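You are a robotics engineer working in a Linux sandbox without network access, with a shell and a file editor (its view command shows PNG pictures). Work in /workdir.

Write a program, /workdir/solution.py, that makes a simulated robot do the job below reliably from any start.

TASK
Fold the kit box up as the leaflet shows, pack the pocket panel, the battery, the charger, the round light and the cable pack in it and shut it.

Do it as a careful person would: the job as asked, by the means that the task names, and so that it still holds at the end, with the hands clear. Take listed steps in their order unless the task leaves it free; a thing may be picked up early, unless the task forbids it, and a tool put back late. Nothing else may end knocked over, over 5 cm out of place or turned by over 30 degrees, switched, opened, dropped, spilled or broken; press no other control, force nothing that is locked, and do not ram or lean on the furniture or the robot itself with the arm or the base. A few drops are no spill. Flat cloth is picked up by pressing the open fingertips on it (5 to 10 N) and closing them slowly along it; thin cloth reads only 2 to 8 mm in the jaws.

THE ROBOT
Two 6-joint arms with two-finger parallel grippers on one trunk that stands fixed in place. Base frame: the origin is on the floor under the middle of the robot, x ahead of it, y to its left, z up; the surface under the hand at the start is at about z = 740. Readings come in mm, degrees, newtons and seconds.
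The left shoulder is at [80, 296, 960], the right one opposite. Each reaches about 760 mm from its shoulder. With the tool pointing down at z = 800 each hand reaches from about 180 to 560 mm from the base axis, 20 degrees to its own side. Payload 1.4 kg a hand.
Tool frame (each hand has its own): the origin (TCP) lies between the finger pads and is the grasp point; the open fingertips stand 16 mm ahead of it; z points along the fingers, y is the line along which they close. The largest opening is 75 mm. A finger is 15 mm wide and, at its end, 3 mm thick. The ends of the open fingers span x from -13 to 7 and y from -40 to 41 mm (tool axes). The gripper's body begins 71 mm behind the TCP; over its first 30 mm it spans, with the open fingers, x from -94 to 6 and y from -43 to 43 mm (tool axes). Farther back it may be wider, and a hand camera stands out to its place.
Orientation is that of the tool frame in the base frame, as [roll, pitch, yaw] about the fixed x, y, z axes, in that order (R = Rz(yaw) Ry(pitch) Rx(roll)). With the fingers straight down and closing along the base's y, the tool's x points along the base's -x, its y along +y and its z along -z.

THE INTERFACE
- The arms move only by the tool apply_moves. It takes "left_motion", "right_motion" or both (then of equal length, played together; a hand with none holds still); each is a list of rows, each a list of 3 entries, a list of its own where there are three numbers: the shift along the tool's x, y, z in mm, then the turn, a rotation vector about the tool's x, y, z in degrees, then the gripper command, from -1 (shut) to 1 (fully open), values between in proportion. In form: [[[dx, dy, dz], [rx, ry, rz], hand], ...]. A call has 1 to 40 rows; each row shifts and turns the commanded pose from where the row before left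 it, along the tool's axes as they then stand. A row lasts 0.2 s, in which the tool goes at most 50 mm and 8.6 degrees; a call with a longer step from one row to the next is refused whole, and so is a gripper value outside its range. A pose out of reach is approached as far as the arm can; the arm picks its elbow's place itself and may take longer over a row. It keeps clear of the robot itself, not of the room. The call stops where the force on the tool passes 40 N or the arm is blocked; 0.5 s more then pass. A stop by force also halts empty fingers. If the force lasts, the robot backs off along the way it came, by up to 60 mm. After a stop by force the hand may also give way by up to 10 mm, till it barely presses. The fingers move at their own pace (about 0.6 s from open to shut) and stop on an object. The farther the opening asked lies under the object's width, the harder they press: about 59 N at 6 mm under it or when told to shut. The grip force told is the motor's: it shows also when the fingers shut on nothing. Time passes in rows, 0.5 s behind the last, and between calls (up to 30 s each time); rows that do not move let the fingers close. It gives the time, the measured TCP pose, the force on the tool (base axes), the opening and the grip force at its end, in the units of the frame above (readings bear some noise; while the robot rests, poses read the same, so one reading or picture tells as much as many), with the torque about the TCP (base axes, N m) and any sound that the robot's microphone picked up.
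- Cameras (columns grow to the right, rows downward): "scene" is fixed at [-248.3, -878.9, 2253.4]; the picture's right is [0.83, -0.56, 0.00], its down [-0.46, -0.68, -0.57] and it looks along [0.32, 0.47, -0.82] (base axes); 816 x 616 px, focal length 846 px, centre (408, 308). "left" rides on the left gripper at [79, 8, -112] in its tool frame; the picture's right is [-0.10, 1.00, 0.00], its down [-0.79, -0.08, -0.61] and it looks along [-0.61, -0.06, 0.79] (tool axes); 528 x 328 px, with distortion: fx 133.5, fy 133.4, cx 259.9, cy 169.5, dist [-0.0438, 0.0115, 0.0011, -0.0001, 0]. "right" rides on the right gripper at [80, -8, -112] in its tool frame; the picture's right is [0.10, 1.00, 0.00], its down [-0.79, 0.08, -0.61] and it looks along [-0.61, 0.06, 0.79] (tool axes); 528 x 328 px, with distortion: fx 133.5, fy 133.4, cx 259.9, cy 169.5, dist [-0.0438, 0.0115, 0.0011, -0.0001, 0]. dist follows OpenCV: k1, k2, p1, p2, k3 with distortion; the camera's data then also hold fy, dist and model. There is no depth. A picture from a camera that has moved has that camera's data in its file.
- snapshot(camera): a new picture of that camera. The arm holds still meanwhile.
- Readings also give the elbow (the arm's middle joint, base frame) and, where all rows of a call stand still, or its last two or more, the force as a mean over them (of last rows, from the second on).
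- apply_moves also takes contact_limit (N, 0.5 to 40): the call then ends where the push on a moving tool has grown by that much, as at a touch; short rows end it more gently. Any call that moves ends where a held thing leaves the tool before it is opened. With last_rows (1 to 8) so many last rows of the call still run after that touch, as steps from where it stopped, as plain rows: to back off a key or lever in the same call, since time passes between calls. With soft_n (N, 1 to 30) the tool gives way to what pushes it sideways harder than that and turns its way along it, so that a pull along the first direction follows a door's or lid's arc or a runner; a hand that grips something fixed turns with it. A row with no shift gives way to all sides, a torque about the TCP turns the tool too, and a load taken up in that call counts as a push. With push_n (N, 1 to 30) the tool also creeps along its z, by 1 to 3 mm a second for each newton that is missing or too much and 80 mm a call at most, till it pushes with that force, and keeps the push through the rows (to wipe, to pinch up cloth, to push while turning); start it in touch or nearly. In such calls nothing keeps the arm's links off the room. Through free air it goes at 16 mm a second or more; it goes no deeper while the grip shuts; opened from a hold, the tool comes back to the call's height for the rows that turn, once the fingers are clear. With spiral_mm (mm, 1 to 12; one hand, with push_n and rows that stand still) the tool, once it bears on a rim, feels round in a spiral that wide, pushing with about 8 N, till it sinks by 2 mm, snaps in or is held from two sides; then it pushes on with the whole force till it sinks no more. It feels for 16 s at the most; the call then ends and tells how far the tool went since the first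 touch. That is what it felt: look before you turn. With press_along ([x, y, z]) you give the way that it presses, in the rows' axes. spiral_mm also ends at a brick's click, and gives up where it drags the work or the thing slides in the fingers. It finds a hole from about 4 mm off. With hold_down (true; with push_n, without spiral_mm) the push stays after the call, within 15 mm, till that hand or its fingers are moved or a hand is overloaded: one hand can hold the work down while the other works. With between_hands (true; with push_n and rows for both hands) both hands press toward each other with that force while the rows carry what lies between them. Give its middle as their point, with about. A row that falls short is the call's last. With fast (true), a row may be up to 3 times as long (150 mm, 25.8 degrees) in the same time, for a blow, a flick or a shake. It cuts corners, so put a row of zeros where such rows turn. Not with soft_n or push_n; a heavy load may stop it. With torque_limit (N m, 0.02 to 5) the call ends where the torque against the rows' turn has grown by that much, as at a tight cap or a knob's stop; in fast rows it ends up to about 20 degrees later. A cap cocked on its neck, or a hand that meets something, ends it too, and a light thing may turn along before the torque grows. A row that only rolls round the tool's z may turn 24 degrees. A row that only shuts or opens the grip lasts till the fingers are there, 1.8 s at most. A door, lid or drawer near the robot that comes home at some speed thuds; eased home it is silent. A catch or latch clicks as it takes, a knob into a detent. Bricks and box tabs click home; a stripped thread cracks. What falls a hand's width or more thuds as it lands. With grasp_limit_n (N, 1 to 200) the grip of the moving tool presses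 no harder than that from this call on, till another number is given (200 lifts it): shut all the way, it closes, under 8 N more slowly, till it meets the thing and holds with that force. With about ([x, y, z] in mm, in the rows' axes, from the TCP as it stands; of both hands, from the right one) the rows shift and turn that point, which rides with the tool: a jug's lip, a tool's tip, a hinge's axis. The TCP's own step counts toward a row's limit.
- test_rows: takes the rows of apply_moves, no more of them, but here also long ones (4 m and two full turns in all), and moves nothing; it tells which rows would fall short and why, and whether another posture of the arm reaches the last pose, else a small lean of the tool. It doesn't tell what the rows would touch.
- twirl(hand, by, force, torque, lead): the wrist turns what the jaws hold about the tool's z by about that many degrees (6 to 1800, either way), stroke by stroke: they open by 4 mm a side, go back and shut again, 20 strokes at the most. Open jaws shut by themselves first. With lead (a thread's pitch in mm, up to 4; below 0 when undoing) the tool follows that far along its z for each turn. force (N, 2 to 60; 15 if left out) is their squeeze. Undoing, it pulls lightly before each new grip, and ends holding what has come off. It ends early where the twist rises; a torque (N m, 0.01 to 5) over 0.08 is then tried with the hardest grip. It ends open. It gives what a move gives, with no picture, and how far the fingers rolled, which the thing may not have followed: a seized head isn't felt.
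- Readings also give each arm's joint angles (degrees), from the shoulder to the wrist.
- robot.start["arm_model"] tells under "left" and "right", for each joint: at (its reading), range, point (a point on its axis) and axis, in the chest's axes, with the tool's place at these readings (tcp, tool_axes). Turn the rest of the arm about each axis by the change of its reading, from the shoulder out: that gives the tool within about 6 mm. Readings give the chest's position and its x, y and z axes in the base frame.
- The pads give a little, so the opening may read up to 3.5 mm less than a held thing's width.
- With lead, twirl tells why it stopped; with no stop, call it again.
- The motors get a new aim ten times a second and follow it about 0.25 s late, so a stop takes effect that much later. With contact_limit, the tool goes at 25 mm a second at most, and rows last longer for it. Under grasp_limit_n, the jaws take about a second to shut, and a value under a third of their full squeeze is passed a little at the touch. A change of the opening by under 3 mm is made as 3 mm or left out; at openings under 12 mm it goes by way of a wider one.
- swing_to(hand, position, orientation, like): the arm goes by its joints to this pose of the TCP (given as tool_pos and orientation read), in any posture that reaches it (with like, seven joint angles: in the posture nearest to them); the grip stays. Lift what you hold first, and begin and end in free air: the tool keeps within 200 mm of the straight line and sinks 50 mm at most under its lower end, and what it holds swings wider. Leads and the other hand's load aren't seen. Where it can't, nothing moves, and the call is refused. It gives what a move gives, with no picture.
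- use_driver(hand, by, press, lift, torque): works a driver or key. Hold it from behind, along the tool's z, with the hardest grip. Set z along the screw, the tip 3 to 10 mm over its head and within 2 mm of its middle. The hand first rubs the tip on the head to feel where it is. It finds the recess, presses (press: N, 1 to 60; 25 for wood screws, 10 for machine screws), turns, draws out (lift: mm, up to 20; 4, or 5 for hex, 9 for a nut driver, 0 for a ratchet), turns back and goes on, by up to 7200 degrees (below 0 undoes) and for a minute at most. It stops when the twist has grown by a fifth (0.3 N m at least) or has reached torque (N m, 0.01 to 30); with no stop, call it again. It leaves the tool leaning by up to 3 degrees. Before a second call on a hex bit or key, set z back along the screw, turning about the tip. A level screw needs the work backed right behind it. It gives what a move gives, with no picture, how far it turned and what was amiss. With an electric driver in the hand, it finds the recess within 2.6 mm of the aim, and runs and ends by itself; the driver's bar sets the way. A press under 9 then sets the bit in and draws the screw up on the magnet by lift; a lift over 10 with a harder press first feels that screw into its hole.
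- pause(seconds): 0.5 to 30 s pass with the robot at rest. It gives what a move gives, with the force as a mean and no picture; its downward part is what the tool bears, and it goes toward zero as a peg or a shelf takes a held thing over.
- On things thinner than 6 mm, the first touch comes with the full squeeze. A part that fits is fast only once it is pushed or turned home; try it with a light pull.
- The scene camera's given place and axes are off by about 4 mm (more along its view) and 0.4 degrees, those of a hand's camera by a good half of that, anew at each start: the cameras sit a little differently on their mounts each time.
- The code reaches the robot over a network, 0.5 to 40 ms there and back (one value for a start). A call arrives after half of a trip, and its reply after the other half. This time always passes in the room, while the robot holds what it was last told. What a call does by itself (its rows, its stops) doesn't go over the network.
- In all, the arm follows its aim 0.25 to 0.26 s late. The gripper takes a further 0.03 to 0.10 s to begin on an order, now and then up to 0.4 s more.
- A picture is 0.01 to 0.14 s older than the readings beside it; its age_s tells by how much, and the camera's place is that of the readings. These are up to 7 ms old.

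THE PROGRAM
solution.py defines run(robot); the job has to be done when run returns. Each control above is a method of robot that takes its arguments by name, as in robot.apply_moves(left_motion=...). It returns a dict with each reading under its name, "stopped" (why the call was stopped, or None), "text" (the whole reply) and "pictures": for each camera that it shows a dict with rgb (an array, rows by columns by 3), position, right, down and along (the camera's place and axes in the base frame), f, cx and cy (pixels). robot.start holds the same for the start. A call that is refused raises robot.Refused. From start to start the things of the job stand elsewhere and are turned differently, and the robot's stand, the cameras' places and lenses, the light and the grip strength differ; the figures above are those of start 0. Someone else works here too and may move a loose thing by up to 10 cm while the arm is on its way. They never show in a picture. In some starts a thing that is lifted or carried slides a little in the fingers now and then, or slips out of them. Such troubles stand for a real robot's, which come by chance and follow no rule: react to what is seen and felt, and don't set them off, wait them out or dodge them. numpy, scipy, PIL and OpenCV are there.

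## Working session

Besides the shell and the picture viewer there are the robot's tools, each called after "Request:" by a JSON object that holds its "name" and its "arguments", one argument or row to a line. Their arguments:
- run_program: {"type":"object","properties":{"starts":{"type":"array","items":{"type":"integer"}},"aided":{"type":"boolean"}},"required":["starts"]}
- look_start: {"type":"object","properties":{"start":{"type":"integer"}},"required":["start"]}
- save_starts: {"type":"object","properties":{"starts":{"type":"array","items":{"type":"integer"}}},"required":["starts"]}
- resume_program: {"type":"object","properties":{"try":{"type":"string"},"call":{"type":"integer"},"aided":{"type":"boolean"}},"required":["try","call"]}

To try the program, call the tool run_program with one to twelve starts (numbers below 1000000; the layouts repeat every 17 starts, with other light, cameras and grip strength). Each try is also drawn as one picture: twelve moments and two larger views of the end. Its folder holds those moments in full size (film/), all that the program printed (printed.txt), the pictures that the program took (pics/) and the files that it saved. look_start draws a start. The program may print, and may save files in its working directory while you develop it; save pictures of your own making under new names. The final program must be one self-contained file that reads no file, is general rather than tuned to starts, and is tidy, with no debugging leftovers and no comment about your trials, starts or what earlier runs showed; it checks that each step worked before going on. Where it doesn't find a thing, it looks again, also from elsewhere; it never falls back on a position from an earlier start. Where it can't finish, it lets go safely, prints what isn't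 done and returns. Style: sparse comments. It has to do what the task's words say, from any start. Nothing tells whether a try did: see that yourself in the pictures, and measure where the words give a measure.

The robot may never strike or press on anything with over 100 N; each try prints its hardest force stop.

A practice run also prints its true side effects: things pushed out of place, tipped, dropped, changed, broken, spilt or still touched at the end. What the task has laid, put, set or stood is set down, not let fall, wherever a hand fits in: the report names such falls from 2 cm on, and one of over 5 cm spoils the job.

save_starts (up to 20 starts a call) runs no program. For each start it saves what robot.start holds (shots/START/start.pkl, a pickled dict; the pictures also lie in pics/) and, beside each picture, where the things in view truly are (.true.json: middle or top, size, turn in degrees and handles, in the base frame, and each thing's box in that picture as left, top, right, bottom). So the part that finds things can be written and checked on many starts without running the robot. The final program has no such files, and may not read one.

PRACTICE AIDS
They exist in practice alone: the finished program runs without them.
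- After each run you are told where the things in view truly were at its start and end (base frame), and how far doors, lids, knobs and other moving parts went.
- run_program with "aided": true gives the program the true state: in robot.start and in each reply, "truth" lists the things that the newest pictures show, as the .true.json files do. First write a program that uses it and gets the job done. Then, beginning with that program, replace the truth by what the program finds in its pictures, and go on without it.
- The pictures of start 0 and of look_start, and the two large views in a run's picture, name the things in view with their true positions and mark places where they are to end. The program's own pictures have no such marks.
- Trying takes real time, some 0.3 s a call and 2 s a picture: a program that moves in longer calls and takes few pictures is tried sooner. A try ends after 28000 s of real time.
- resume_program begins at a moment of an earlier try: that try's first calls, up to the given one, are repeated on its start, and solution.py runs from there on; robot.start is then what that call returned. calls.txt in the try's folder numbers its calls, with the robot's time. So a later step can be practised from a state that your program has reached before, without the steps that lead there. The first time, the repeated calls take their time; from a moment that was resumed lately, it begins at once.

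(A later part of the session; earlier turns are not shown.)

```bash
cd /workdir && cat src/ways.py && diff tmp/src_077/fold.py src/fold.py
```

```text
def grid(xs, ys):
    return np.array([(x, y, CARD + 1) for x in xs for y in ys], float)


BASE_SPOTS = grid((-60, -30, 0, 30, 60), (-60, -30, 0, 30, 60))
LID_SPOTS = grid((-60, -30, 0, 30, 60), (-275, -250, -225, -200))
BLANK_SPOTS = grid((-60, 0, 60), (-240, -180, -120, -60, 0, 60, 120, 180))
WALL_SPOTS = np.array([(x, 89, 56.5) for x in (-70, -30, 0, 30, 70)])
# Folded card springs back by more than a third: how far each panel is bent over, and for how many seconds.
OVERFOLD = {'side': (148, 9), 'fear': (150, 3), 'bear': (160, 8), 'wing': (158, 8), 'flap': (116, 8)}
# Bending a side over leaves its ears turned outward.
EAR_SPLAY = -12
LID_CREASES = 'back', 'lid'


def set_after(angle):
    return 0.63 * (angle - 12)


class Lift:
    """One way to raise a panel that lies on the table: places on its outer face, and a finger that pushes there."""
    TILT, YIELD, BITE = 7, 18, 11
    SEAT, OVERLAP = 10, 5.5  # the angle that prying leaves, and how far the fingertip then goes under the edge
    LENGTH, CHAIN, held = None, None, ()

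    def __init__(self, world, name, along, flip, lean=0):
        parent, point, self.axis, outline = PANELS[name]
        self.name, self.flip, self.cost = name, flip, abs(lean) / 4
        self.out = np.cross(EZ, self.axis)
        self.hinge = point + along * abs(self.axis)
        reach = (outline - point[:2]) @ self.out[:2]
        self.length = self.LENGTH or reach.max()
        self.bent = {crease: world.fold(crease) for crease in self.CHAIN or [name]}
        self.edge = apply(posed(**self.bent)[[*self.bent][-1]], self.hinge + self.length * self.out) - self.hinge
        self.now = atan2d(self.edge[2], self.edge @ self.out) * (self.edge[2] > 7)
        self.width = np.ptp(outline[reach < 0.1] @ self.axis[:2])
        self.R = rot(-self.TILT * self.axis) @ rot(lean * self.out) @ np.array([-flip * self.axis, flip * self.out, -EZ]).T
        self.floor = 0.0
        self.spots = BASE_SPOTS if parent == 'base' else LID_SPOTS
        self.spot_costs = np.square((self.spots - self.hinge) @ self.axis / 50)
        self.moving = [*self.bent] + [other for other in CREASES if PANELS[other][0] in self.bent]
        self.tag = f'{self.hinge[:2]} flip {self.flip} lean {lean}'  # DEV

    def place(self, angle, radius):
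        return self.hinge + rot(self.axis * angle) @ (radius * self.out - CARD / 2 * EZ) + self.floor * EZ

    def torque(self, bend):
        """N mm with which the crease resists at so many degrees past its set."""
        return self.width * np.clip(bend / (self.YIELD + 0.6 * max(self.now - self.SEAT, 0)), 0, 1) * 1.62

    def finger(self, angle, beyond=0.0, inward=0.0, onward=0.0, overlap=0.0, opening=75):
        """The outer finger's inner face, so far beyond the panel's edge."""
        force = rot(self.axis * angle) @ (onward * EZ - inward * self.out)
        point = TIP + (0, self.flip * opening / 2, -overlap)
        return Station(self.place(angle, self.length + beyond), self.R, opening, force, point)

    def above(self, height):
        return self.finger(0.75 * self.now, 3 + height * np.tan(np.radians(self.TILT))).raised(height)

    def pry(self, angle, inward):
        return self.finger(angle, 0, inward, min(self.torque(angle) / self.length, 5.5))

    def bend(self, angle):
        """The panel's edge rides on the finger's face, and later the finger's tip on the panel's face."""
        overlap, opening = np.interp(angle, (self.SEAT, 70), (self.OVERLAP, 12)), np.interp(angle, (45, 80), (75, 30))
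        torque = self.torque(angle - max(self.SEAT, self.now)) * np.interp(angle, (60, 130), (1, 0.85))
        torque += np.interp(angle, (136, 148), (0, 280))  # a side's ears meet the blank
        if angle + self.TILT >= 90:
            return self.finger(angle, -overlap, 0, torque / (self.length - overlap), 0, opening)
        return self.finger(angle, 0, np.interp(angle, (30, 80), (6.5, 0)), torque / self.length, overlap, opening)

    def sketch(self):
        return [self.above(25), self.above(0), self.pry(self.now, self.BITE), self.bend(22), self.bend(45),
                self.bend(90), *self.ending()]

    def ending(self):
        return [self.bend(OVERFOLD[self.name[:4]][0])]

    def swept(self):
        return [{self.name: angle} for angle in (60, 90, 115, OVERFOLD[self.name[:4]][0])]


class Roll(Lift):
    """Raises the front wall, and with the inner finger rolls the inner wall down behind it."""
    SEAT, YIELD, BITE, LENGTH, CHAIN = 3.2, 30, 8.5, 111.5, ('front', 'top', 'inner')

    def __init__(self, *way):
        super().__init__(*way)
        self.moving += ['fear+', 'fear-']

    def place(self, angle, radius):
        return super().place(angle, radius - np.interp(angle, (10, 30), (0, 3.5)))

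    def pry(self, angle, inward):
        return super().pry(angle, inward * np.interp(angle, (6, 20), (1, 0.7)))

    def roll(self, angle, force=7.0, front=90):
        """The inner finger's tip on the inner wall, which is bent by this angle from the front wall."""
        top = min(0.55 * angle, angle / 4 + 45)
        inner = posed(front=front, top=top, inner=angle - top)['inner']
        place = apply(inner, (self.hinge[0], 190, 0))
        opening = 93 - place[1] + np.interp(angle, (110, 135), (18, 0)) if angle >= 90 and front == 90 else 62
        R = rx(np.interp(angle, (15, 60, 110, 150), (0, 14, 14, 7))) @ self.R
        edge = opening / 2 + np.interp(angle, (60, 100), (3, 0))
        return Station(place, R, opening, inner[:3, 2] * force, TIP - EY * self.flip * edge)

    def behind(self, front, angle):
        """Stations that take the inner finger over the half-raised wall and up to its outer face."""
        touch = self.roll(angle, 0, front - 10)
        return [touch.but(place=touch.place * (1, 1, 0) + (0, 30, 125)), touch.but(place=touch.place + (0, 30, 15)), touch]

    def sketch(self):
        if self.bent['front'] < 25:
            return super().sketch() + self.behind(43, 12)[:1]
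        return self.behind(self.bent['front'], self.bent['top'] + self.bent['inner']) + self.ending()

    def clasp(self, height, opening, lift=0.0):
        """The outer finger against the front wall."""
        return Station((self.hinge[0], 93, height + self.floor), rx(self.TILT) @ self.R, opening, lift * EZ,
                       TIP + EY * self.flip * opening / 2)

    def pinch(self, height, down=0.0):
        return self.clasp(height, 10, -down).but(opening=0)

    def astride(self, height):
        return self.clasp(height, 10).but(opening=34)

    def ending(self):
        return [self.roll(30), self.roll(90), self.roll(130), self.clasp(8, 28)]

    def swept(self):
        return [dict(front=90, top=angle, inner=angle) for angle in (30, 45, 60)]


class Lip(Lift):
    """Bends the flap's edge up just enough for a finger to get under the lid."""

    def sketch(self):
        return [self.above(25), self.above(0), self.pry(0, self.BITE), self.pry(28, self.BITE)]

    def swept(self):
        return [{self.name: 45}]


class Rear(Lift):
    """Raises the back wall and the lid together, from under the flap."""
    YIELD, OVERLAP, LENGTH, CHAIN = 30, 9, 271.7, (*LID_CREASES, 'flap')

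    def __init__(self, *way):
        super().__init__(*way)
        self.length = np.linalg.norm(self.edge)

    def bend(self, angle):
        """The finger leans in under the edge, then draws outward so that the lid stays straight."""
        onward, inward = self.torque(angle) / 225, np.interp(angle, (5, 15, 45), (2, 1, -1))
        overlap = np.interp(angle - self.now, (2, 27, 100), (self.OVERLAP, 62, 72))
        tilt = np.interp(angle, (5, 20, 45, 85), (self.TILT, 50, 50, 30))
        beyond, overlap = (-overlap, 0) if angle + tilt >= 90 else (0, overlap)
        return self.finger(angle, beyond, inward, onward, overlap).but(R=rx(tilt - self.TILT) @ self.R)

    def leave(self, angle, beyond):
        return self.finger(angle, beyond).but(R=self.bend(angle).R)

    def sketch(self):
        return [self.above(45), self.above(0), *map(self.bend, (22, 45, 70, 104)), self.leave(45, 20)]

    def swept(self):
        return [dict(back=90, lid=25)]


class Shut:
    """One way to push the lid over with the shut fingertips, near its crease."""
    name, moving, RADIUS = 'lid', ['back', 'lid', 'flap', 'wing+', 'wing-'], 40
    held = ['front', 'top', 'inner', 'fear+', 'fear-']
    spots = WALL_SPOTS

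    def __init__(self, world, along, flip, lean):
        self.back, self.lid, self.along, self.cost = world.fold('back'), world.fold('lid'), along, abs(lean) / 10
        self.R = ry(lean) @ rz(90 + 90 * flip) @ DOWN
        self.spot_costs = np.square((self.spots[:, 0] - along) / 40)
        self.tag = f'{along} flip {flip} lean {lean}'  # DEV

    def push(self, back, lid, force=0.0, gap=0.0, drag=0.0):
        T = posed(back=back, lid=lid)['lid']
        R = rx(np.interp(back + lid, (45, 100, 170), (75, 40, 10))) @ self.R
        return Station(apply(T, (self.along, -144.5 - self.RADIUS, -2 - gap)), R, 0, T[:3, :3] @ (0, -drag, force))

    def sketch(self):
        return [self.push(self.back, self.lid, gap=20), self.push(70, self.lid, 3), self.push(90, 40, 4), self.push(90, 90, 8)]

    def swept(self):
        return [dict(back=90, lid=lid) for lid in (30, 45)]


class Tuck:
    """One way to push the lid's flap in behind the front wall with the shut fingertips."""

    def __init__(self, along, flip, lean):
        self.along, self.R, self.cost = along, rx(-55) @ ry(lean) @ rz(90 + 90 * flip) @ DOWN, abs(lean) / 10 + abs(along) / 30

    def push(self, back, lid, flap, force=0.0, gap=0.0):
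        T = posed(back=back, lid=lid, flap=flap)['flap']
        return Station(apply(T, (self.along, -340, -2 - gap)), self.R, 0, force * rx(-back - lid) @ EY)

    def press(self, height, force=0.0):
        return Station((self.along, 62, 57 + height), rx(25) @ self.R, 0, -force * EZ)

    def sketch(self):
        return [self.push(90, 66, 60, gap=45), self.push(88, 68, 113, 5), self.push(88, 79, 113, 5), self.press(45), self.press(0, 5)]


class Twist:
    """One way to take an ear from above and turn it in with the wrist, all the way or as a first stroke."""
    spots, held = BLANK_SPOTS, ()

    def __init__(self, world, name, now, flip, lean, skew, last):
        self.world, self.name, self.flip, self.lean = world, name, flip, lean
        self.now, self.first, self.last, self.final = now, now + skew, last, OVERFOLD[name[:4]][0]
        self.sx, self.sy = np.sign(PANELS[name][1][:2])
        self.moving, self.cost = [name, PANELS[name][0]], abs(lean) / 10 + skew / 10 + 4 * (last < self.final)
        self.spot_costs = shortfall(np.linalg.norm(self.spots - PANELS[name][1], axis=1), 220)
        self.tag = f'flip {flip} lean {lean} skew {skew} last {last}'  # DEV

    def grip(self, angle, opening):
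        out = rz(self.sx * self.sy * angle) @ EY * self.sy
        R = np.array([self.flip * out, self.flip * np.cross(out, EZ), -EZ]).T @ ry(self.lean)
        return Station((self.sx * 101.5, self.sy * 88.3, 39) + out * (36 + 3 * self.flip), R, opening)

    def up(self, angle):
        return EZ

    def astride(self, height):
        outward = EX * self.sx * 45 * cosd(self.world.fold(self.moving[1]))
        return self.grip(self.first, 40).but(place=self.grip(self.now, 0).place + outward + height * EZ)

    def released(self, height):
        grip = self.grip(set_after(self.last), 36)
        return grip.but(place=grip.place + height * self.up(set_after(self.last)))

    def sketch(self):
        second = []
        if self.last < self.final:
            second = Twist(self.world, self.name, set_after(self.last), -self.flip, -self.lean, 15, self.final).sketch()
        turning = [self.grip(angle, 10) for angle in np.linspace(self.first, self.last, 3 if second else 6)]
        return [self.astride(35), self.astride(0), *turning, self.released(30), *second[1:8:3]]

    def swept(self):
        return [{self.name: angle} for angle in (60, 90, 120, 150)]


class Turn(Twist):
    """One way to take a wing or the flap of the raised lid by its upper edge and turn it in."""
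    spots = np.vstack([BASE_SPOTS[::2], WALL_SPOTS])

    def __init__(self, world, name, flip, lean, skew):
        super().__init__(world, name, world.fold(name), flip, lean, skew, OVERFOLD[name[:4]][0])
        self.raised = {crease: world.fold(crease) for crease in LID_CREASES}
        self.moving = [name, 'lid', 'flap']
        self.spot, across = ((20 * flip, -337), EX) if name == 'flap' else ((self.sx * 130, -281), self.sx * EX)
        self.R = np.array([flip * across, flip * np.cross(EY, across), EY]).T @ ry(lean)

    def panel(self, angle):
        return posed(**self.raised, **{self.name: angle})[self.name]

    def grip(self, angle, opening):
        return Station((*self.spot, CARD / 2), self.R, opening).within(self.panel(angle))

    def up(self, angle):
        return -1.5 * self.panel(angle)[:3, 1]

    def astride(self, height):
        return self.grip(self.first, 50).but(place=self.grip(self.now, 0).place + height * self.up(self.now))


# x, y and the direction of its width for each item in the box as the robot faces it, with room for the fingers.
SLOTS = {'pocket panel': (29, -34, 90), 'battery': (-58, -33, 0), 'charger': (56, 35, 0),
         'round light': (-54, 39, 0), 'cable pack': (3, 35, 0)}


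def slot(world, name):
    x, y, yaw = SLOTS[name]
    return frame(rz(180 * (world.box()[1, 1] < 0)), (0, -2, CARD)) @ frame(rz(yaw), (x, y, 0))


class Grip:
    """One way to hold an item."""

    def __init__(self, world, name, around, lean):
        width, length, _ = ITEMS[name]
        self.slot, self.lean, self.width = slot(world, name), lean, length if around % 180 else width
        self.station = Station((0, 0, 4.5 + abs(lean) / 8), rz(around + 90) @ ry(lean) @ DOWN, 75)
        self.cost = abs(lean) / 9 + (self.width - width) / 15

    def sketch(self):
        return [self.station.but(opening=self.width + 4).raised(by).within(self.slot) for by in (0, 30, 70)]


def ways_for(world, name):
    flips, leans = (-1, 1), (0, -12, 12)
    if name in ITEMS:
        width, length, _ = ITEMS[name]
        arounds = range(0, 360, 30 if width == length else 90 if length < 62 else 180)
        return [Grip(world, name, *way) for way in product(arounds, (*leans, -24, 24))]
    if name == 'front':
        return [Roll(world, name, *way) for way in product((-15, 0, 15), flips)]
    if name == 'lip':
        return [Lip(world, 'flap', *way) for way in product((-50, -25, 0, 25, 50), flips, leans)]
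    if name == 'back':
        return [Rear(world, name, *way) for way in product((-30, 0, 30), flips, (*leans, -24, 24))]
    if name == 'lid':
        return [Shut(world, *way) for way in product((-30, 0, 30), flips, (0, -15, 15, -30, 30))]
    if 'ear' in name:
        lasts = [OVERFOLD[name[:4]][0]] + [last for last in (120, 80) if set_after(last) > world.fold(name) + 15]
        clear_of_wall = (1, 0), (1, -12), (1, -22), (-1, 0), (-1, -12), (-1, 12), (-1, 22)
        return [Twist(world, name, world.fold(name), *grip, *way) for grip, *way in product(clear_of_wall, (0, 15), lasts)]
    if name == 'flap':
        return [Turn(world, name, *way) for way in product(flips, (0, -15, 15, -30, 30), (0, 20))]
    if 'wing' in name:
        return [Turn(world, name, -1, *way) for way in product((14, 22), (0, 15, 30))]
    return [Lift(world, name, *way) for way in product((-70, -35, 0, 35, 70), flips, leans)]
11c11
<         """Work a flat panel's edge off the table by friction, stroke by stroke, until the fingertip fits under it."""
---
>         """Work a flat panel's edge off the table by friction, in two strokes, until the fingertip fits under it."""
18,21c18,20
<         for most in way.STROKES:
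<             bite, rest = np.interp(most, (8, 17), (9, way.BITE)), np.interp(most, (12, 28), (2, way.SEAT))
<             self.push_edge(way, *[finger(0, 3, 0, -4)] * 2, finger(0, 2, 2, -2), finger(0, 0, 9, -1.5),
<                            finger(0, 0, 9, -1), *[way.pry(angle, bite) for angle in (2, 5, 8, 12, 17, 23, 28) if angle <= most])
---
>         for most, rest in ((16, 0.4 * way.SEAT + 0.5), (28, way.SEAT)):
>             biting = [finger(0, 3, 0, -9)] * 2 + [finger(0, 0, 10, -down) for down in (9, 6, 3, 1)]
>             self.push_edge(way, *biting, *[way.pry(angle, way.BITE) for angle in (2, 5, 8, 12, 16, 22, 28) if angle <= most])
139a139,141
>             for wing in ('wing+', 'wing-'):
>                 self.world.expect(wing, 84, 6)
>                 self.finished.discard(wing)
```

```bash
cd /workdir && cat src/job.py src/top.py
```

```text
HOLD_FORCE = 24.0
HOLD_TURNS, HOLD_TILTS = leanings((0, 15, 30, 42))
# Joints of the left arm for looking around; the right arm's are mirrored.
VIEWS = [(-25, 10, 100, 70, 0, 0), (-25, 5, 125, 30, 0, 0), (-20, 15, 115, 45, 15, -50), (5, 10, 110, 60, -20, -70),
         (0, 10, 110, 55, 15, 60), (25, 10, 100, 55, 0, 0)]
FAR_VIEWS = [(yaw, 40, 70, 55, 0, roll) for yaw, roll in ((-20, 0), (5, -40), (30, 0), (5, 40))]
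ASIDE = (72, 0, 100, 70, 0, -80)


def mirrored(q):
    return {'left': np.array(q, float), 'right': np.multiply(q, (-1.0, 1, 1, 1, -1, -1))}


def nearer_hand(pose):
    return HANDS[int(pose[1, 3] < 0)]


def item_points(name):
    corners = item_outline(name)
    rim = np.vstack(np.linspace(corners, np.roll(corners, 1, 0), 32 // len(corners), False))
    return np.vstack([rim * scale + EZ * ITEMS[name][2] * level for scale, level in ((1, 0.1), (1, 1), (0.5, 1))])


class Worker:
    """Keeps track of what is on the table; one hand works on the box while the other holds it down."""

    def __init__(self, robot):
        self.world = World()
        self.arms = Arms(robot, self.world)
        self.leaflet, self.items, self.table_colours = np.zeros((0, 3)), {}, {}
        self.table_top = self.hand = self.hold = None
        self.finished, self.tried = set(), Counter()

    def things(self, without=()):
        items = [apply(T, item_points(name)) for name, T in self.items.items() if name not in without]
        return np.vstack([self.leaflet, *items])

    def obstacles(self, without=(), **folds):
        packed = [apply(self.world.box() @ slot(self.world, name), item_points(name))
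                  for name in ITEMS if name in self.finished and name not in without]
        return np.vstack([self.things(without), card_points(self.world, without, **folds), *packed])

    def travel(self, goals, load=None):
        """Take the hands through free air to stations or joint angles. load: points that ride with the working hand."""
        arms = self.arms
        stations = {h: goal for h, goal in goals.items() if isinstance(goal, Station)}
        ends = {**goals, **{h: self.world.joints_for(h, s.pose()) for h, s in stations.items()}}
        openings = {**arms.opening, **{h: s.opening for h, s in stations.items()}}
        if min(slack(q) for q in ends.values()) < -1:
            raise Failed('a place is out of reach')
        widths = {**openings, **({} if load is None else {self.hand: arms.width(self.hand)})}
        starts = {h: arms.commanded(h) for h in HANDS}
        routes, room = find_routes(self.world, starts, ends, widths, self.obstacles(), {self.hand: load})
        if not arms.swing(routes, openings, np.interp(room, (5, 40), (18, 50 if load is None else 30))):
            raise Failed('an arm was held up on its way')

    def move(self, paths, step=12.0, **options):
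        if not self.arms.move(paths, step, **options):
            raise Failed('a hand was held up')

    def take_view(self, view):
        """Bring the hands to a view, or to rest where it has no room for them."""
        points = self.obstacles()
        self.travel({hand: q if room_around(body(self.world, hand, q, 75), points) > 25 or not len(points) else REST[hand]
                     for hand, q in mirrored(view).items()})

    def look_around(self, views):
        pictures = []
        for view in (*views, ASIDE):
            with suppress(Failed):
                self.take_view(view)
            pictures += map(self.arms.picture, ['scene'] if view == ASIDE else HANDS)
        return pictures[-1:] + pictures[:-1]

    def survey(self):
        for _ in range(3):
            pictures = self.look_around(VIEWS)
            world = calibrate(pictures)
            if not world:
                continue
            self.table_colours = {c: table_colour(world, [p for p in pictures if p.camera == c]) for c in (*HANDS, 'scene')}
            self.table_top, leaflet = find_surroundings(world, pictures, self.table_colours)
            if leaflet is not None:
                self.world = self.arms.world = world
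                self.leaflet, world.table_edge = leaflet, MAP[self.table_top][:, 0].min()
                return self.find_items(pictures, ITEMS)
        raise Failed('the flat box or the leaflet is not to be seen')

    def find_items(self, pictures, names):
        for name in names:
            pose = find_item(self.world, pictures, self.table_colours, name, self.table_top)
            if pose is not None:
                self.items[name] = pose

    def look(self, unsure=(), cameras=HANDS):
        """Bring the box's pose and folds up to date. Gives how far the box lies from where it was thought to."""
        before, pictures = self.world.box(), list(map(self.arms.picture, cameras))
        self.world.update(pictures, unsure)
        self.note('look', self.world.counts, est=True)  # DEV
        shift, turn = gap(before, self.world.box())
        return shift + 3 * turn

    def approach(self, stations):
        """Take the hands to stations given in the box's frame, or else to rest, and see where the box is."""
        self.travel({**REST, **{hand: s.within(self.world.box()) for hand, s in stations.items()}})
        if self.look() > 15:
            raise Failed('the box has moved')

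    def choose(self, name):
        """The best plan for a fold: its cost, hand, way's number and way, and a station that holds the box down meanwhile."""
        ways = ways_for(self.world, name)
        box, spots = self.world.box(), ways[0].spots
        stations = stack([stack(way.sketch()) for way in ways]).within(box)
        holds = Station(spots[:, None, None] + np.outer((0, 70), EZ), HOLD_TURNS[:, None], 0,
                        np.outer((-HOLD_FORCE, 0), EZ)).within(box)
        standing, best = self.obstacles(ways[0].moving), (np.inf,)
        swept = np.unique(np.vstack([self.obstacles(ways[0].held, **folds) for folds in [{}] + ways[0].swept()]), axis=0)
        for hand in HANDS:
            costs, balls = hardship(self.world, hand, stations, standing)
            costs = costs.max(1) + [way.cost + 1.5 * self.tried[way.name, hand, i] for i, way in enumerate(ways)]
            if costs.min() > min(best[0], 50):
                continue
            held, hold_balls = hardship(self.world, OTHER[hand], holds, swept)
            held = held.max(-1) + (HOLD_TILTS / 30) ** 4 + shortfall(holds.place[..., 0, 0] - self.world.table_edge, 80)
            for i in np.argsort(costs)[:10]:
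                least = costs[i] + held + ways[i].spot_costs[:, None]
                for spot, turn in zip(*np.unravel_index(np.argsort(least, None)[:1500], least.shape)):
                    if least[spot, turn] > best[0] - 0.2:
                        break
                    total = least[spot, turn] + 2 * shortfall(room_between(hold_balls[spot, turn, :, None], balls[i]).min(), 45)
                    if total < best[0]:
                        best = total, hand, i, ways[i], Station(spots[spot], HOLD_TURNS[turn], 0)
                        ways[i].more = np.array([costs[i], held[spot, turn], HOLD_TILTS[turn], *spots[spot, :2]])  # DEV
        return best

    def prepare(self, plan):
        """Bring one hand to the start of its way and hold the box down with the other."""
        _, self.hand, number, way, hold = plan
        print('PLAN', way.name, self.hand, way.tag, 'cost', round(plan[0], 1), way.more)  # DEV
        self.tried[way.name, self.hand, number] += 1
        holder = OTHER[self.hand]
        self.approach({self.hand: way.sketch()[0], holder: hold.raised(70)})
        hold = hold.within(self.world.box())
        self.move({holder: [hold.raised(12), hold.raised(4), hold, hold.but(force=-8 * EZ)]}, step=25)
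        self.hold = hold.but(place=hold.place + self.arms.miss(holder))
        self.note('hold', self.arms.miss(holder))  # DEV
        if abs(self.arms.miss(holder)[2]) > 9:
            raise Failed('the holding hand does not bear on the card')
        return way

    def work(self, *stations, step=8.0, hold_force=HOLD_FORCE, **options):
        """Pass stations given in the box's frame. Gives how far off the last one the tool ends."""
        box = self.world.box()
        paths = {self.hand: [s.within(box) for s in stations]}
        if self.hold:
            paths[OTHER[self.hand]] = [self.hold.but(force=(*-0.8 * s.force[:2], -hold_force)) for s in paths[self.hand]]
        self.move(paths, step, yielding=True, **options)
        self.lm = self.arms.miss(self.hand) @ box[:3, :3]  # DEV
        return self.arms.miss(self.hand) @ box[:3, :3]

    def withdraw(self, height=75):
        """Ease off and lift both hands clear of the walls."""
        paths = {}
        for hand in HANDS:
            aim = self.arms.aim(hand)
            rise = max(TABLE + height - aim.place[2], 0)
            while rise > 0 and slack(self.world.joints_for(hand, aim.raised(rise).pose())) < 0:
                rise = max(rise - 5, 0)
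            paths[hand] = [aim.raised(0), aim.raised(rise / 8), aim.raised(rise)]
        self.hold = None
        self.world.loosen(3, 1, 1)
        self.move(paths, step=25)

    def let_go(self):
        """After a mishap: stop pressing where the hands now stand, loosen their grip and lift them."""
        for _ in range(3):
            paths = {}
            for hand in HANDS:
                T, width = self.arms.pose(hand), self.arms.width(hand)
                grips = width > self.arms.opening[hand] + 1
                paths[hand] = [Station(apply(T, TIP), T[:3, :3], min(width + 20 * grips, 75))] * 3
            try:
                self.move(paths, grasp_limit_n=200)
                return self.withdraw(85)
            except Failed:
                self.arms.wait(0.5)


STAGES = (('side+', 'side-'), ('fear+', 'fear-', 'bear+', 'bear-'), ('front',), ('lip',), ('back',), ('wing+', 'wing-'), ('flap',),
          tuple(ITEMS), ('lid',))
# The least angle at which a fold that is let go counts as made, and the step after which it cannot be mended.
ENOUGH = {'side': (80, 'front'), 'fear': (72, 'front'), 'bear': (80, 'back'), 'lip': (10.5, 'back'), 'back': (22, 'lid'),
          'wing': (87, 'cable pack'), 'flap': (54, 'cable pack'), 'lid': (86, None)}
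STEP_NAMES = {'side': 'raising the sides', 'fear': 'turning the front ears in', 'bear': 'turning the back ears in',
              'fron': 'locking the front wall', 'wing': "folding the lid's wings", 'flap': "folding the lid's flap",
              'lip': 'raising the back wall', 'back': 'raising the back wall', 'lid': 'shutting the lid'}


def disturbed_by(name):
    """The groups of folds that a step may leave at any angle."""
    if 'ear' in name:
        return [[name], [PANELS[name][0]]]
    if name in ('wing+', 'wing-', 'flap'):
        return [LID_CREASES, [name]]
    return [Roll.CHAIN if name == 'front' else LID_CREASES if name in (*LID_CREASES, *ITEMS) else ['flap' if name == 'lip' else name]]


class Job(Packer):
    def left_to_do(self):
        """The steps still open, stage by stage."""
        angles = {name: self.world.fold(name) for name in CREASES if name[:4] in ENOUGH}
        angles['lip'] = sum(angles[name] for name in Rear.CHAIN)
        for name, angle in angles.items():
            least, lock = ENOUGH[name[:4]]
            if angle >= least:
                self.finished.add(name)
            elif angle < least - 4 and lock not in self.finished:
                self.finished.discard(name)
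        return [names for stage in STAGES if (names := [name for name in stage if name not in self.finished])]

    def plan(self, names):
        plans = []
        for name in names:
            plans.append(self.choose(name))
            if plans[-1][0] < AWKWARD:
                break
        return min(plans, key=lambda plan: plan[0])

    def fold_next(self, names, later):
        plan = self.plan(names)
        for _ in range(3):
            if plan[0] < AWKWARD or not self.relocate([names, *later], lambda trial: trial.plan(names)[0], plan[0]):
                break
            plan = self.plan(names)
        if plan[0] > 45:
            raise Failed('the hands find no room')
        way = self.prepare(plan)
        {Lift: self.fold_side, Lip: self.lift_lip, Twist: self.turn_in, Turn: self.turn_in, Roll: self.fold_front, Rear: self.fold_back, Shut: self.fold_lid}[type(way)](way)
        self.withdraw()
        self.look(disturbed_by(way.name))
        if not later:
            self.travel(REST)
            self.world.loosen(2, 1, 3)
            self.look(disturbed_by(way.name), (*HANDS, 'scene'))
        self.mark(way.name)  # DEV

    def pack_next(self, names, later):
        name = names[0]
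        if name not in self.items:
            self.seek(name)
        else:
            pose = self.items[name]
            cost, self.hand, taking, leaving, cramped = self.choose_grip(name, pose)
            print('GRIP', name, self.hand, round(cost, 1), taking.width, taking.lean)  # DEV
            if cost < 25:
                self.pack(name, taking.station, leaving.station)
            elif cramped < 20 or not self.relocate([names, *later], lambda trial: trial.choose_grip(name, pose)[-1], cramped):
                self.draw_nearer(name)
        if name in self.items:
            self.check_packed(name)
        self.mark(name)  # DEV

    def recover(self, names):
        for _ in range(3):
            self.let_go()
            with suppress(Failed):
                self.take_view(VIEWS[0])
                break
        self.world.loosen(8, 2, 4)
        self.look(2 * [group for name in names for group in disturbed_by(name)], (*HANDS, 'scene'))

    def do(self):
        self.survey()
        self.mark('cal')  # DEV
        tries = Counter()
        while stages := self.left_to_do():
            names, packing = stages[0], stages[0][0] in ITEMS
            tries[tuple(names)] += 1
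            if tries[tuple(names)] > (14 if packing else 8):
                raise Failed('a step keeps failing')
            try:
                (self.pack_next if packing else self.fold_next)(names, stages[1:])
            except Failed as trouble:
                print(f'Trying again, as {trouble}.')
                self.recover(names)


def run(robot):
    job = Job(robot)
    try:
        job.do()
        print('The box is folded, packed and shut.')
    except Failed as trouble:
        job.let_go()
        steps = [STEP_NAMES.get(name[:4], f'packing the {name}') for names in job.left_to_do() for name in names]
        print(f'Stopped, as {trouble}. Not done: {", ".join(dict.fromkeys(steps))}.')
```

```bash
cd /workdir && cat src/move.py src/pack.py
```

```text
AWKWARD = 5.0


class Mover(Worker):
    """Shifts the box on the table to where the hands can work on it."""

    def choose_touches(self, goal):
        """For each hand a station on the flat blank, such that both can drag it to the goal."""
        touches = Station(BLANK_SPOTS[:, None, None] + np.outer((0, 70), EZ), HOLD_TURNS[:, None], 0)
        options = []
        for hand in HANDS:
            costs, balls = zip(*[hardship(self.world, hand, touches.within(T), self.things()) for T in (self.world.box(), goal)])
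            costs, balls = np.max(costs, (0, 3)) + np.square(HOLD_TILTS / 30), np.concatenate(balls, 2)
            options.append([(costs[i, j], balls[i, j], Station(spot, HOLD_TURNS[j], 0))
                            for i, spot in enumerate(BLANK_SPOTS) for j in np.argsort(costs[i])[:6]])
        pairs = [(a[0] + b[0] + shortfall(np.linalg.norm(a[2].place - b[2].place), 250), a, b) for a, b in product(*options)]
        best = (45, None)
        for cost, a, b in sorted(pairs, key=lambda pair: pair[0]):
            if cost < best[0]:
                cost += 2 * shortfall(room_between(a[1], b[1]).min(), 45)
                best = min(best, (cost, dict(zip(HANDS, (a[2], b[2])))), key=lambda pair: pair[0])
        if not best[1]:
            raise Failed('the hands find no room to shift the box')
        print('TOUCH', round(best[0]), *[s.place[:2] for s in best[1].values()])  # DEV
        return best[1]

    def slide(self, goal):
        """Drag the flat blank under the shut fingertips of both hands."""
        touches, paths = self.choose_touches(goal), {}
        self.approach({hand: s.raised(70) for hand, s in touches.items()})
        box = self.world.box()
        self.move({hand: [s.within(box) for s in (touch.raised(10), touch, touch.but(force=-6 * EZ))]
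                   for hand, touch in touches.items()})
        for hand, touch in touches.items():
            touch = touch.but(place=touch.place + self.arms.miss(hand) @ box[:3, :3])
            way = touch.within(goal).place - touch.within(box).place
            force = 4.5 * way / max(np.linalg.norm(way), 10) - 7 * EZ
            paths[hand] = [touch.within(between(box, goal, t)).but(force=force) for t in np.linspace(0, 1, 5)]
        self.move(paths, 8)
        self.note('slid', *[self.arms.miss(h).round() for h in HANDS], *[self.arms.force(h).round() for h in HANDS])  # DEV
        self.world.put_box(between(box, goal, 0.7))
        self.world.loosen(12, 4)

    def tow(self, goal, walls):
        """Move the box by one of these raised walls."""
        grips, extra, plans = [], [], []
        for wall, along, flip, lean in product(walls, (-45, 0, 45), (-1, 1), (0, -15, 15, -30, 30)):
            grips.append(Station(PANELS[wall][1] + (0, along, 26), rz(90 * flip) @ ry(lean) @ DOWN, 36))
            extra.append(abs(lean) / 10 + along / 60)
        stations = stack([stack([grip, grip.raised(50)]) for grip in grips])
        for hand in HANDS:
            costs = extra + np.max([hardship(self.world, hand, stations.within(T), self.with_box_at(T).obstacles(walls))[0]
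                                    for T in (self.world.box(), goal)], (0, 2))
            plans.append((costs.min(), hand, costs.argmin()))
        cost, self.hand, best = min(plans)
        grip, shut = grips[best], grips[best].but(opening=0)
        print('TOUCH', round(cost), self.hand, grip.place)  # DEV
        if cost > 45:
            raise Failed('the hands find no room to shift the box')
        self.approach({self.hand: grip.raised(50)})
        if self.work(grip.raised(30), grip, step=12)[2] > 7:
            raise Failed('a finger came down on the wall')
        way = inv(self.world.box()) @ goal
        self.work(*[shut] * 5, *[shut.within(between(np.eye(4), way, t)) for t in (0.3, 0.7, 1, 1, 1, 1)],
                  *[grip.within(way)] * 4, step=12)
        self.note('slid', self.arms.miss(self.hand))  # DEV
        self.world.put_box(goal)
        self.world.loosen(6, 3)

    def with_box_at(self, pose):
        trial = copy(self)
        trial.world = deepcopy(self.world)
        trial.world.put_box(pose)
        return trial

    def free_places(self):
        """Poses to which the box can be slid without meeting anything, and where the table bears it."""
        box, things = self.world.box(), cKDTree(self.things())
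        facing = np.sign(box[1, 1])
        x, y, yaw = np.mgrid[250:461:14, -70:211:20, -32:33:8].reshape(3, -1)
        poses = frame(rz(yaw + 90 - 90 * facing), np.c_[x, facing * y, 0 * x + TABLE])
        rim = np.vstack([apply(T, RIMS[name]) for name, T in panel_poses(self.world.x[World.FOLDS]).items()])

        def room(T):
            points = apply(T, rim)
            return min(things.query(points, distance_upper_bound=20)[0].min(), (points[rim[:, 2] > 40, 0] - 162).min(initial=20))

        least = min(room(box) - 1, 6)
        return [T for T in poses if apply(T, [(0, 0, 0), (0, -230, 0)])[:, 0].min() > self.world.table_edge + 65
                and room(T) > 12 and all(room(between(box, T, t)) > least for t in (0.15, 0.35, 0.55, 0.8))]

    def good_places(self, stages):
        """Poses of the box, in the order of how far the hands get there with the steps of these stages."""
        world, poses = deepcopy(self.world), self.free_places()
        merit = np.array([-np.dot(gap(world.box(), T), (0.01, 0.04)) for T in poses])
        alive = np.arange(len(poses))
        for stage in stages:
            worst = np.zeros(len(alive))
            for name in stage if len(alive) else ():
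                ways = [way for way in ways_for(world, name) if way.cost < (6 if isinstance(way, Twist) else 3)]
                stations = stack([stack(way.sketch()) for way in ways])
                stations = stack([stations.within(poses[i]) for i in alive])
                costs = [hardship(world, hand, stations, self.things())[0].max(2) + [way.cost for way in ways]
                         for hand in ([nearer_hand(self.items[name])] if name in self.items else HANDS)]
                costs = np.min(costs, (0, 2))
                merit[alive] += np.interp(costs, (0, 2 * AWKWARD, 50), (14, 4, 0)) * (0.4 if name in ITEMS else 1)
                worst = np.maximum(worst, costs)
            for name in set(stage) & set(CREASES):
                world.expect(name, {'back': 45, 'flap': 62}.get(name, 90), 1)
                for ear in ('fear', 'bear') if 'side' in name else ():
                    world.expect(ear + name[-1], EAR_SPLAY, 1)
            alive = alive[worst < 1.5 * AWKWARD]
            alive = alive[np.argsort(-merit[alive])[:120]]
        return [poses[i] for i in np.argsort(-merit)]

    def relocate(self, stages, cost_of, cost):
        """Shift the box to where the next step costs less than now, and many later ones are easy. False if it is best left."""
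        cost, goal = min(cost - 2, 45), None
        for pose in [T for T in self.good_places(stages) if apart(T, self.world.box(), 8, 3)][:12]:
            cost, goal = min((cost, goal), (cost_of(self.with_box_at(pose)), pose), key=lambda pair: pair[0])
            if goal is pose and cost < 0.8 * AWKWARD:
                break
        if goal is None:
            return False
        print('PLACE', round(cost), np.r_[goal[:2, 3], atan2d(goal[1, 0], goal[0, 0])].round())  # DEV
        if walls := [name for name in ('side+', 'side-') if self.world.fold(name) > 75]:
            self.tow(goal, walls)
        else:
            self.slide(goal)
        self.withdraw()
        self.look(cameras=(*HANDS, 'scene'))
        return True


SQUEEZE = 30.0


class Packer(Folder):
    def check_packed(self, name):
        """An item is packed when it lies near its slot, clear of where the lid's wings and flap come down."""
        pose = inv(self.world.box()) @ self.items[name]
        x, y, _ = apply(pose, item_outline(name)).T
        if abs(x).max() < 90 and y.min() > -88 and y.max() < 75 and gap(pose, slot(self.world, name))[0] < 14:
            self.finished.add(name)
            del self.items[name]

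    def sight(self, hand, name, near, reach, floor=None):
        """Where this hand's camera shows an item within reach of a place, or None."""
        if floor is None:
            floor = CARD * (abs(apply(inv(self.world.box()), near)[:2]).max() < 100)
        area = self.table_top & (np.linalg.norm((MAP - near)[..., :2], axis=-1) < reach)
        pose = find_item(self.world, [self.arms.picture(hand)], self.table_colours, name, area, floor, near)
        self.note('sight', None if pose is None else np.r_[pose[:3, 3], atan2d(pose[1, 0], pose[0, 0])], self.arms.robot.item(name))  # DEV
        return pose

    def seek(self, name):
        self.items.pop(name, None)
        for views in (VIEWS, FAR_VIEWS):
            self.find_items(self.look_around(views), [name])
            if name in self.items:
                return
        raise Failed(f'the {name} is not to be seen')

    def choose_grip(self, name, pose):
        """The cost of the best way to pack an item, its hand, and its grip as it takes and as it leaves the item."""
        grips, plans = ways_for(self.world, name), []
        pairs = [[a.cost if (a.lean, a.width) == (b.lean, b.width) else np.inf for b in grips] for a in grips]
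        taking = stack([stack([grip.station, grip.station.raised(50)]) for grip in grips]).within(pose)
        leaving = stack([stack(grip.sketch()) for grip in grips]).within(self.world.box())
        for hand in HANDS:
            taken = hardship(self.world, hand, taking, self.obstacles([name]), spare=6)[0].max(1)
            left = hardship(self.world, hand, leaving, self.obstacles(ITEMS), spare=6)[0].max(1)
            total = taken[:, None] + left + pairs + 4 * (hand != nearer_hand(pose))
            i, j = np.unravel_index(total.argmin(), total.shape)
            plans.append((total.min(), hand, grips[i], grips[j], left.min()))
        return min(plans, key=lambda plan: plan[0])

    def confirm(self, name):
        """The item's exact pose as the working hand sees it, or None if it does not lie as it was thought to."""
        pose = self.items.pop(name)
        seen = self.sight(self.hand, name, pose[:3, 3], 140)
        if seen is None:
            return None
        alike = np.arange(0, 360, 1 if ITEMS[name][0] == ITEMS[name][1] else 180)
        seen = self.items[name] = min(seen @ frame(rz(alike)), key=lambda T: gap(T, pose)[1])
        return None if apart(seen, pose, 20, 12) else seen

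    def choose_drag(self, name):
        """The cost of the best way to drag an item nearer, the fingertips' station on it, and the shift."""
        pose, points, (turns, tilts) = self.items[name], self.obstacles([name]), leanings((0, 15, 25, 35, 45, 55, 68))
        corner = min(item_outline(name), key=lambda p: apply(pose, p)[0])
        spots = np.outer((0, 0.55), corner) + ITEMS[name][2] * EZ
        touches, tree, plans = Station(apply(pose, spots)[:, None], turns, 0), cKDTree(points), []
        for heading, far in product(range(0, 360, 30), (40, 80, 120)):
            shift = rz(heading) @ EX * far
            trail = apply(pose, item_points(name)) + np.linspace(0.3 * shift, shift, 6)[:, None]
            if tree.query(trail)[0].min() > 8 and trail[..., 0].min() > self.world.table_edge + 10:
                costs = np.max([hardship(self.world, self.hand, touches.but(place=touches.place + by), points)[0]
                                for by in (30 * EZ, 0, shift)], 0) + tilts / 20 + (tilts / 50) ** 4 + [[0], [2]]
                i, j = np.unravel_index(costs.argmin(), costs.shape)
                if costs.min() < 40:
                    later = self.choose_grip(name, frame(None, 0.85 * shift) @ pose)[0]
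                    touch = Station(spots[i], pose[:3, :3].T @ turns[j], 0)
                    plans.append((costs.min() + min(later, 30 + later / 40) + far / 100, touch, shift))
        return min(plans, key=lambda plan: plan[0], default=(np.inf, None, None))

    def draw_nearer(self, name):
        """Drag an item under the shut fingertips to where it can be taken."""
        pose = self.items[name]
        hand = self.hand = nearer_hand(pose)
        _, touch, shift = self.choose_drag(name)
        if not touch:
            del self.items[name]
            raise Failed(f'the {name} is out of reach')
        print('DRAG', hand, round(_, 1), shift, touch.place, round(np.degrees(np.arccos(-touch.R[2, 2]))))  # DEV
        self.travel({**REST, hand: touch.within(pose).raised(30)})
        seen = self.confirm(name)
        if seen is None and name in self.items:
            return
        pose = self.items.pop(name, pose)
        touch = touch.within(pose)
        self.move({hand: [touch.raised(6), touch, touch.but(force=-4 * EZ)]}, 8)
        self.note('touch', self.arms.miss(hand))  # DEV
        if seen is None and self.arms.miss(hand)[2] < -8:
            raise Failed(f'the {name} is not under the fingers')
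        touch = touch.but(place=touch.place + self.arms.miss(hand), force=4 * unit(shift) - 9 * EZ)
        end = touch.but(place=touch.place + shift)
        self.move({hand: [touch, end, end.raised(0), end.raised(45)]}, 8)
        self.items[name] = frame(None, shift) @ pose

    def take(self, name, grip):
        """Pick an item up. Gives the station that it was taken at, or None if it is not where it was thought to be."""
        hand = self.hand
        self.travel({**REST, hand: grip.raised(50).within(self.items[name])})
        if self.confirm(name) is None:
            return None
        around = grip.within(self.items.pop(name))
        self.move({hand: [around.raised(40), around.raised(20), around, around]}, 10)
        self.note('around', self.arms.miss(hand))  # DEV
        if self.arms.miss(hand)[2] > 7:
            raise Failed(f'a finger came down on the {name}')
        shut = around.but(opening=0)
        self.move({hand: [shut] * 6 + [shut.raised(8), shut.raised(35)]}, grasp_limit_n=SQUEEZE)
        self.note('lifted', self.arms.miss(hand))  # DEV
        if self.arms.width(hand) < 10:
            raise Failed(f'the {name} is not in the hand')
        return shut

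    def set_down(self, down):
        hand = self.hand
        self.move({hand: [down.raised(45), down.raised(24)]}, 14)
        down = down.but(place=down.place - np.clip(self.arms.miss(hand), -5, 5))
        self.move({hand: [down.raised(22), down.raised(4), down, down.but(force=-3 * EZ)]}, 6)
        self.note('laid', self.arms.miss(hand))  # DEV
        down = down.raised(max(self.arms.miss(hand)[2] - 1, 0)).but(opening=self.arms.width(hand) + 8)
        self.move({hand: [down] * 5 + [down.raised(20), down.raised(70), *[down.raised(70).but(opening=75)] * 2]}, grasp_limit_n=200)

    def stow(self, name, grip):
        hand, grip, place = self.hand, grip.but(opening=0), slot(self.world, name)
        self.travel({hand: grip.raised(70).within(self.world.box() @ place)}, apply(inv(grip.pose()), item_points(name)))
        self.world.loosen(1, 0.3, 0.5)
        if self.look([['back']]) > 15:
            return self.stow(name, grip)
        held = self.arms.pose(hand) @ inv(grip.pose())
        seen = self.sight(hand, name, held[:3, 3], 50, held[2, 3] - TABLE)
        if seen is not None:
            along = unit(np.cross(grip.R[:, 1], EZ))
            slid = np.clip(apply(inv(held), seen[:3, 3]) @ along, -30, 30)
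            print('slid', round(slid, 1))  # DEV
            grip = grip.but(place=grip.place - along * slid * (abs(slid) > 3))
        down = grip.within(self.world.box() @ place)
        self.move({hand: [down.raised(66)]})
        self.set_down(down)
        seen = self.sight(hand, name, down.place, 60)
        if seen is not None:
            self.items[name] = seen

    def pack(self, name, taking, leaving):
        """Take an item to its slot; if that fails while it is still held, put it back."""
        source = self.take(name, taking)
        try:
            if source:
                self.stow(name, leaving)
        except Failed:
            self.arms.wait(1)
            if self.arms.width(self.hand) > 10 and self.arms.opening[self.hand] == 0:
                self.travel({self.hand: source.raised(45)}, apply(inv(taking.pose()), item_points(name)))
                self.set_down(source)
            raise
```

```bash
cd /workdir && cat tmp/slips.py && python3 tmp/slips.py 77 side,flap,fron | head -120
```

```text
import glob,re,sys,collections
C=collections.Counter()
for f in sorted(glob.glob('runs/*/out.txt')):
    n=int(f[5:8])
    if n<int(sys.argv[1]): continue
    for blk in open(f).read().split('PLAN ')[1:]:
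        L=blk.split('\n');name=L[0].split()[0][:4]
        if name not in sys.argv[2].split(','): continue
        cut=[i for i,l in enumerate(L) if 'slipped' in l]
        C[name,'all']+=1
        if cut:
            e=[l for l in L[:cut[0]] if ' edge ' in l];d=[l.split()[2] for l in L[:cut[0]] if ' down ' in l]
            C[name,len(e)]+=1
            print(f[5:-8],re.sub(r' +',' ',L[0])[:44],d,' / '.join(re.sub(r' +',' ',re.sub(r'.*edge |#\d+ b\S+| w75','',l)) for l in e)[:140])
print(dict(C))
077_start82 flap right [ -50. -317.7] flip -1 lean 0 cos ['0.8'] [-2.1 19.5 1.7] F [ 0. -0.1 -1.2]
077_start82 flap right [ -25. -317.7] flip -1 lean 0 cos ['0.8'] [ 0.7 -1.3 1.5] lf=9 F [ 0.5 -8.8 -2.4] / [-2.4 27. 2.3] lf=2 F [-1.5 -0.8 0.6]
077_start85 side- left [-101.5 70. ] flip 1 lean 0 cost  ['0.6'] [-0.2 -0.4 0.7] rs=8 F [-10.2 0.5 -3. ] / [69.6 11.2 10.9] F [ 0.7 0.2 -0.1]
079_start120 side- left [-101.5 0. ] flip 1 lean 0 cost 1 ['0.8'] [-0.8 4.1 -0.4] rs=15 F [-9.5 -0.5 -0.6] / [53.4 -4. 7.6] rs=4 F [ 2. -0.4 -0.6]
079_start120 flap right [ 0. -317.7] flip -1 lean 0 cost  ['0.4'] [ 9.1 41.9 7.1] F [ 0.7 0.8 -0.8]
079_start120 flap right [ 25. -317.7] flip -1 lean 0 cost ['-0.1'] [ 4.6 30.4 2.4] F [ 1.1 1.5 -2.2]
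079_start121 side- right [-101.5 -70. ] flip -1 lean 0 co ['-0.7'] [-0.7 -5. -0.9] rs=15 F [-11.6 -1.6 -2.9] / [69.6 8.4 14.8] rs=2 F [ 2.1 0.4 -0.8]
079_start121 flap right [ 0. -317.7] flip -1 lean 0 cost  ['-2.0'] [-0.7 -1.2 -1.2] lf=14 F [ 0.3 -12.5 -2.7] / [ 2.5 42.5 0. ] F [ 0.7 -0.6 -1.2]
079_start121 flap right [ 25. -317.7] flip -1 lean 0 cost ['-1.6'] [ 1.4 -1.6 -1.5] lf=13 F [ 1.5 -12.2 -2.9] / [ 2.1 42. -0.6] F [-0.1 -0.1 -0.2]
079_start123 side- left [-101.5 35. ] flip -1 lean 0 cost ['-0.9'] [-1. -0.3 -1.2] rs=14 F [-12.1 0.6 -2.9] / [ 49.3 -10. 3.4] F [-0.6 2. 0.4]
079_start124 side+ left [101.5 70. ] flip 1 lean 0 cost 7 ['-1.0'] [-61.3 16.8 2.4] F [-4.3 2.7 0.5]
079_start124 side- right [-101.5 35. ] flip 1 lean 0 cost ['-0.6'] [ 0.1 -1.2 -1.5] rs=15 F [-12.8 -2.8 -1.8] / [47.2 -0.3 1.8] F [-0.9 -4. -0.1]
079_start124 side- right [-101.5 35. ] flip 1 lean 0 cost ['-1.0'] [36.4 -0.4 1.6] F [ 0.6 0.6 -1.9]
079_start127 side- right [-101.5 0. ] flip 1 lean 0 cost  ['0.1'] [ 1.9 -5.5 1.2] rs=15 F [-9.9 5.2 -3.3] / [46.9 1.3 3. ] F [ 0.5 -0.2 -0.6]
079_start127 side- right [-101.5 -35. ] flip 1 lean 0 cos ['0.6'] [ 1.5 -2.2 0. ] rs=14 F [-9.8 2.5 -2.8] / [44.4 2.6 1.4] F [ 0.5 0.9 -0.9]
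{('side', 'all'): 30, ('fron', 'all'): 10, ('flap', 'all'): 27, ('flap', 1): 3, ('flap', 2): 3, ('side', 2): 7, ('side', 1): 2}
```

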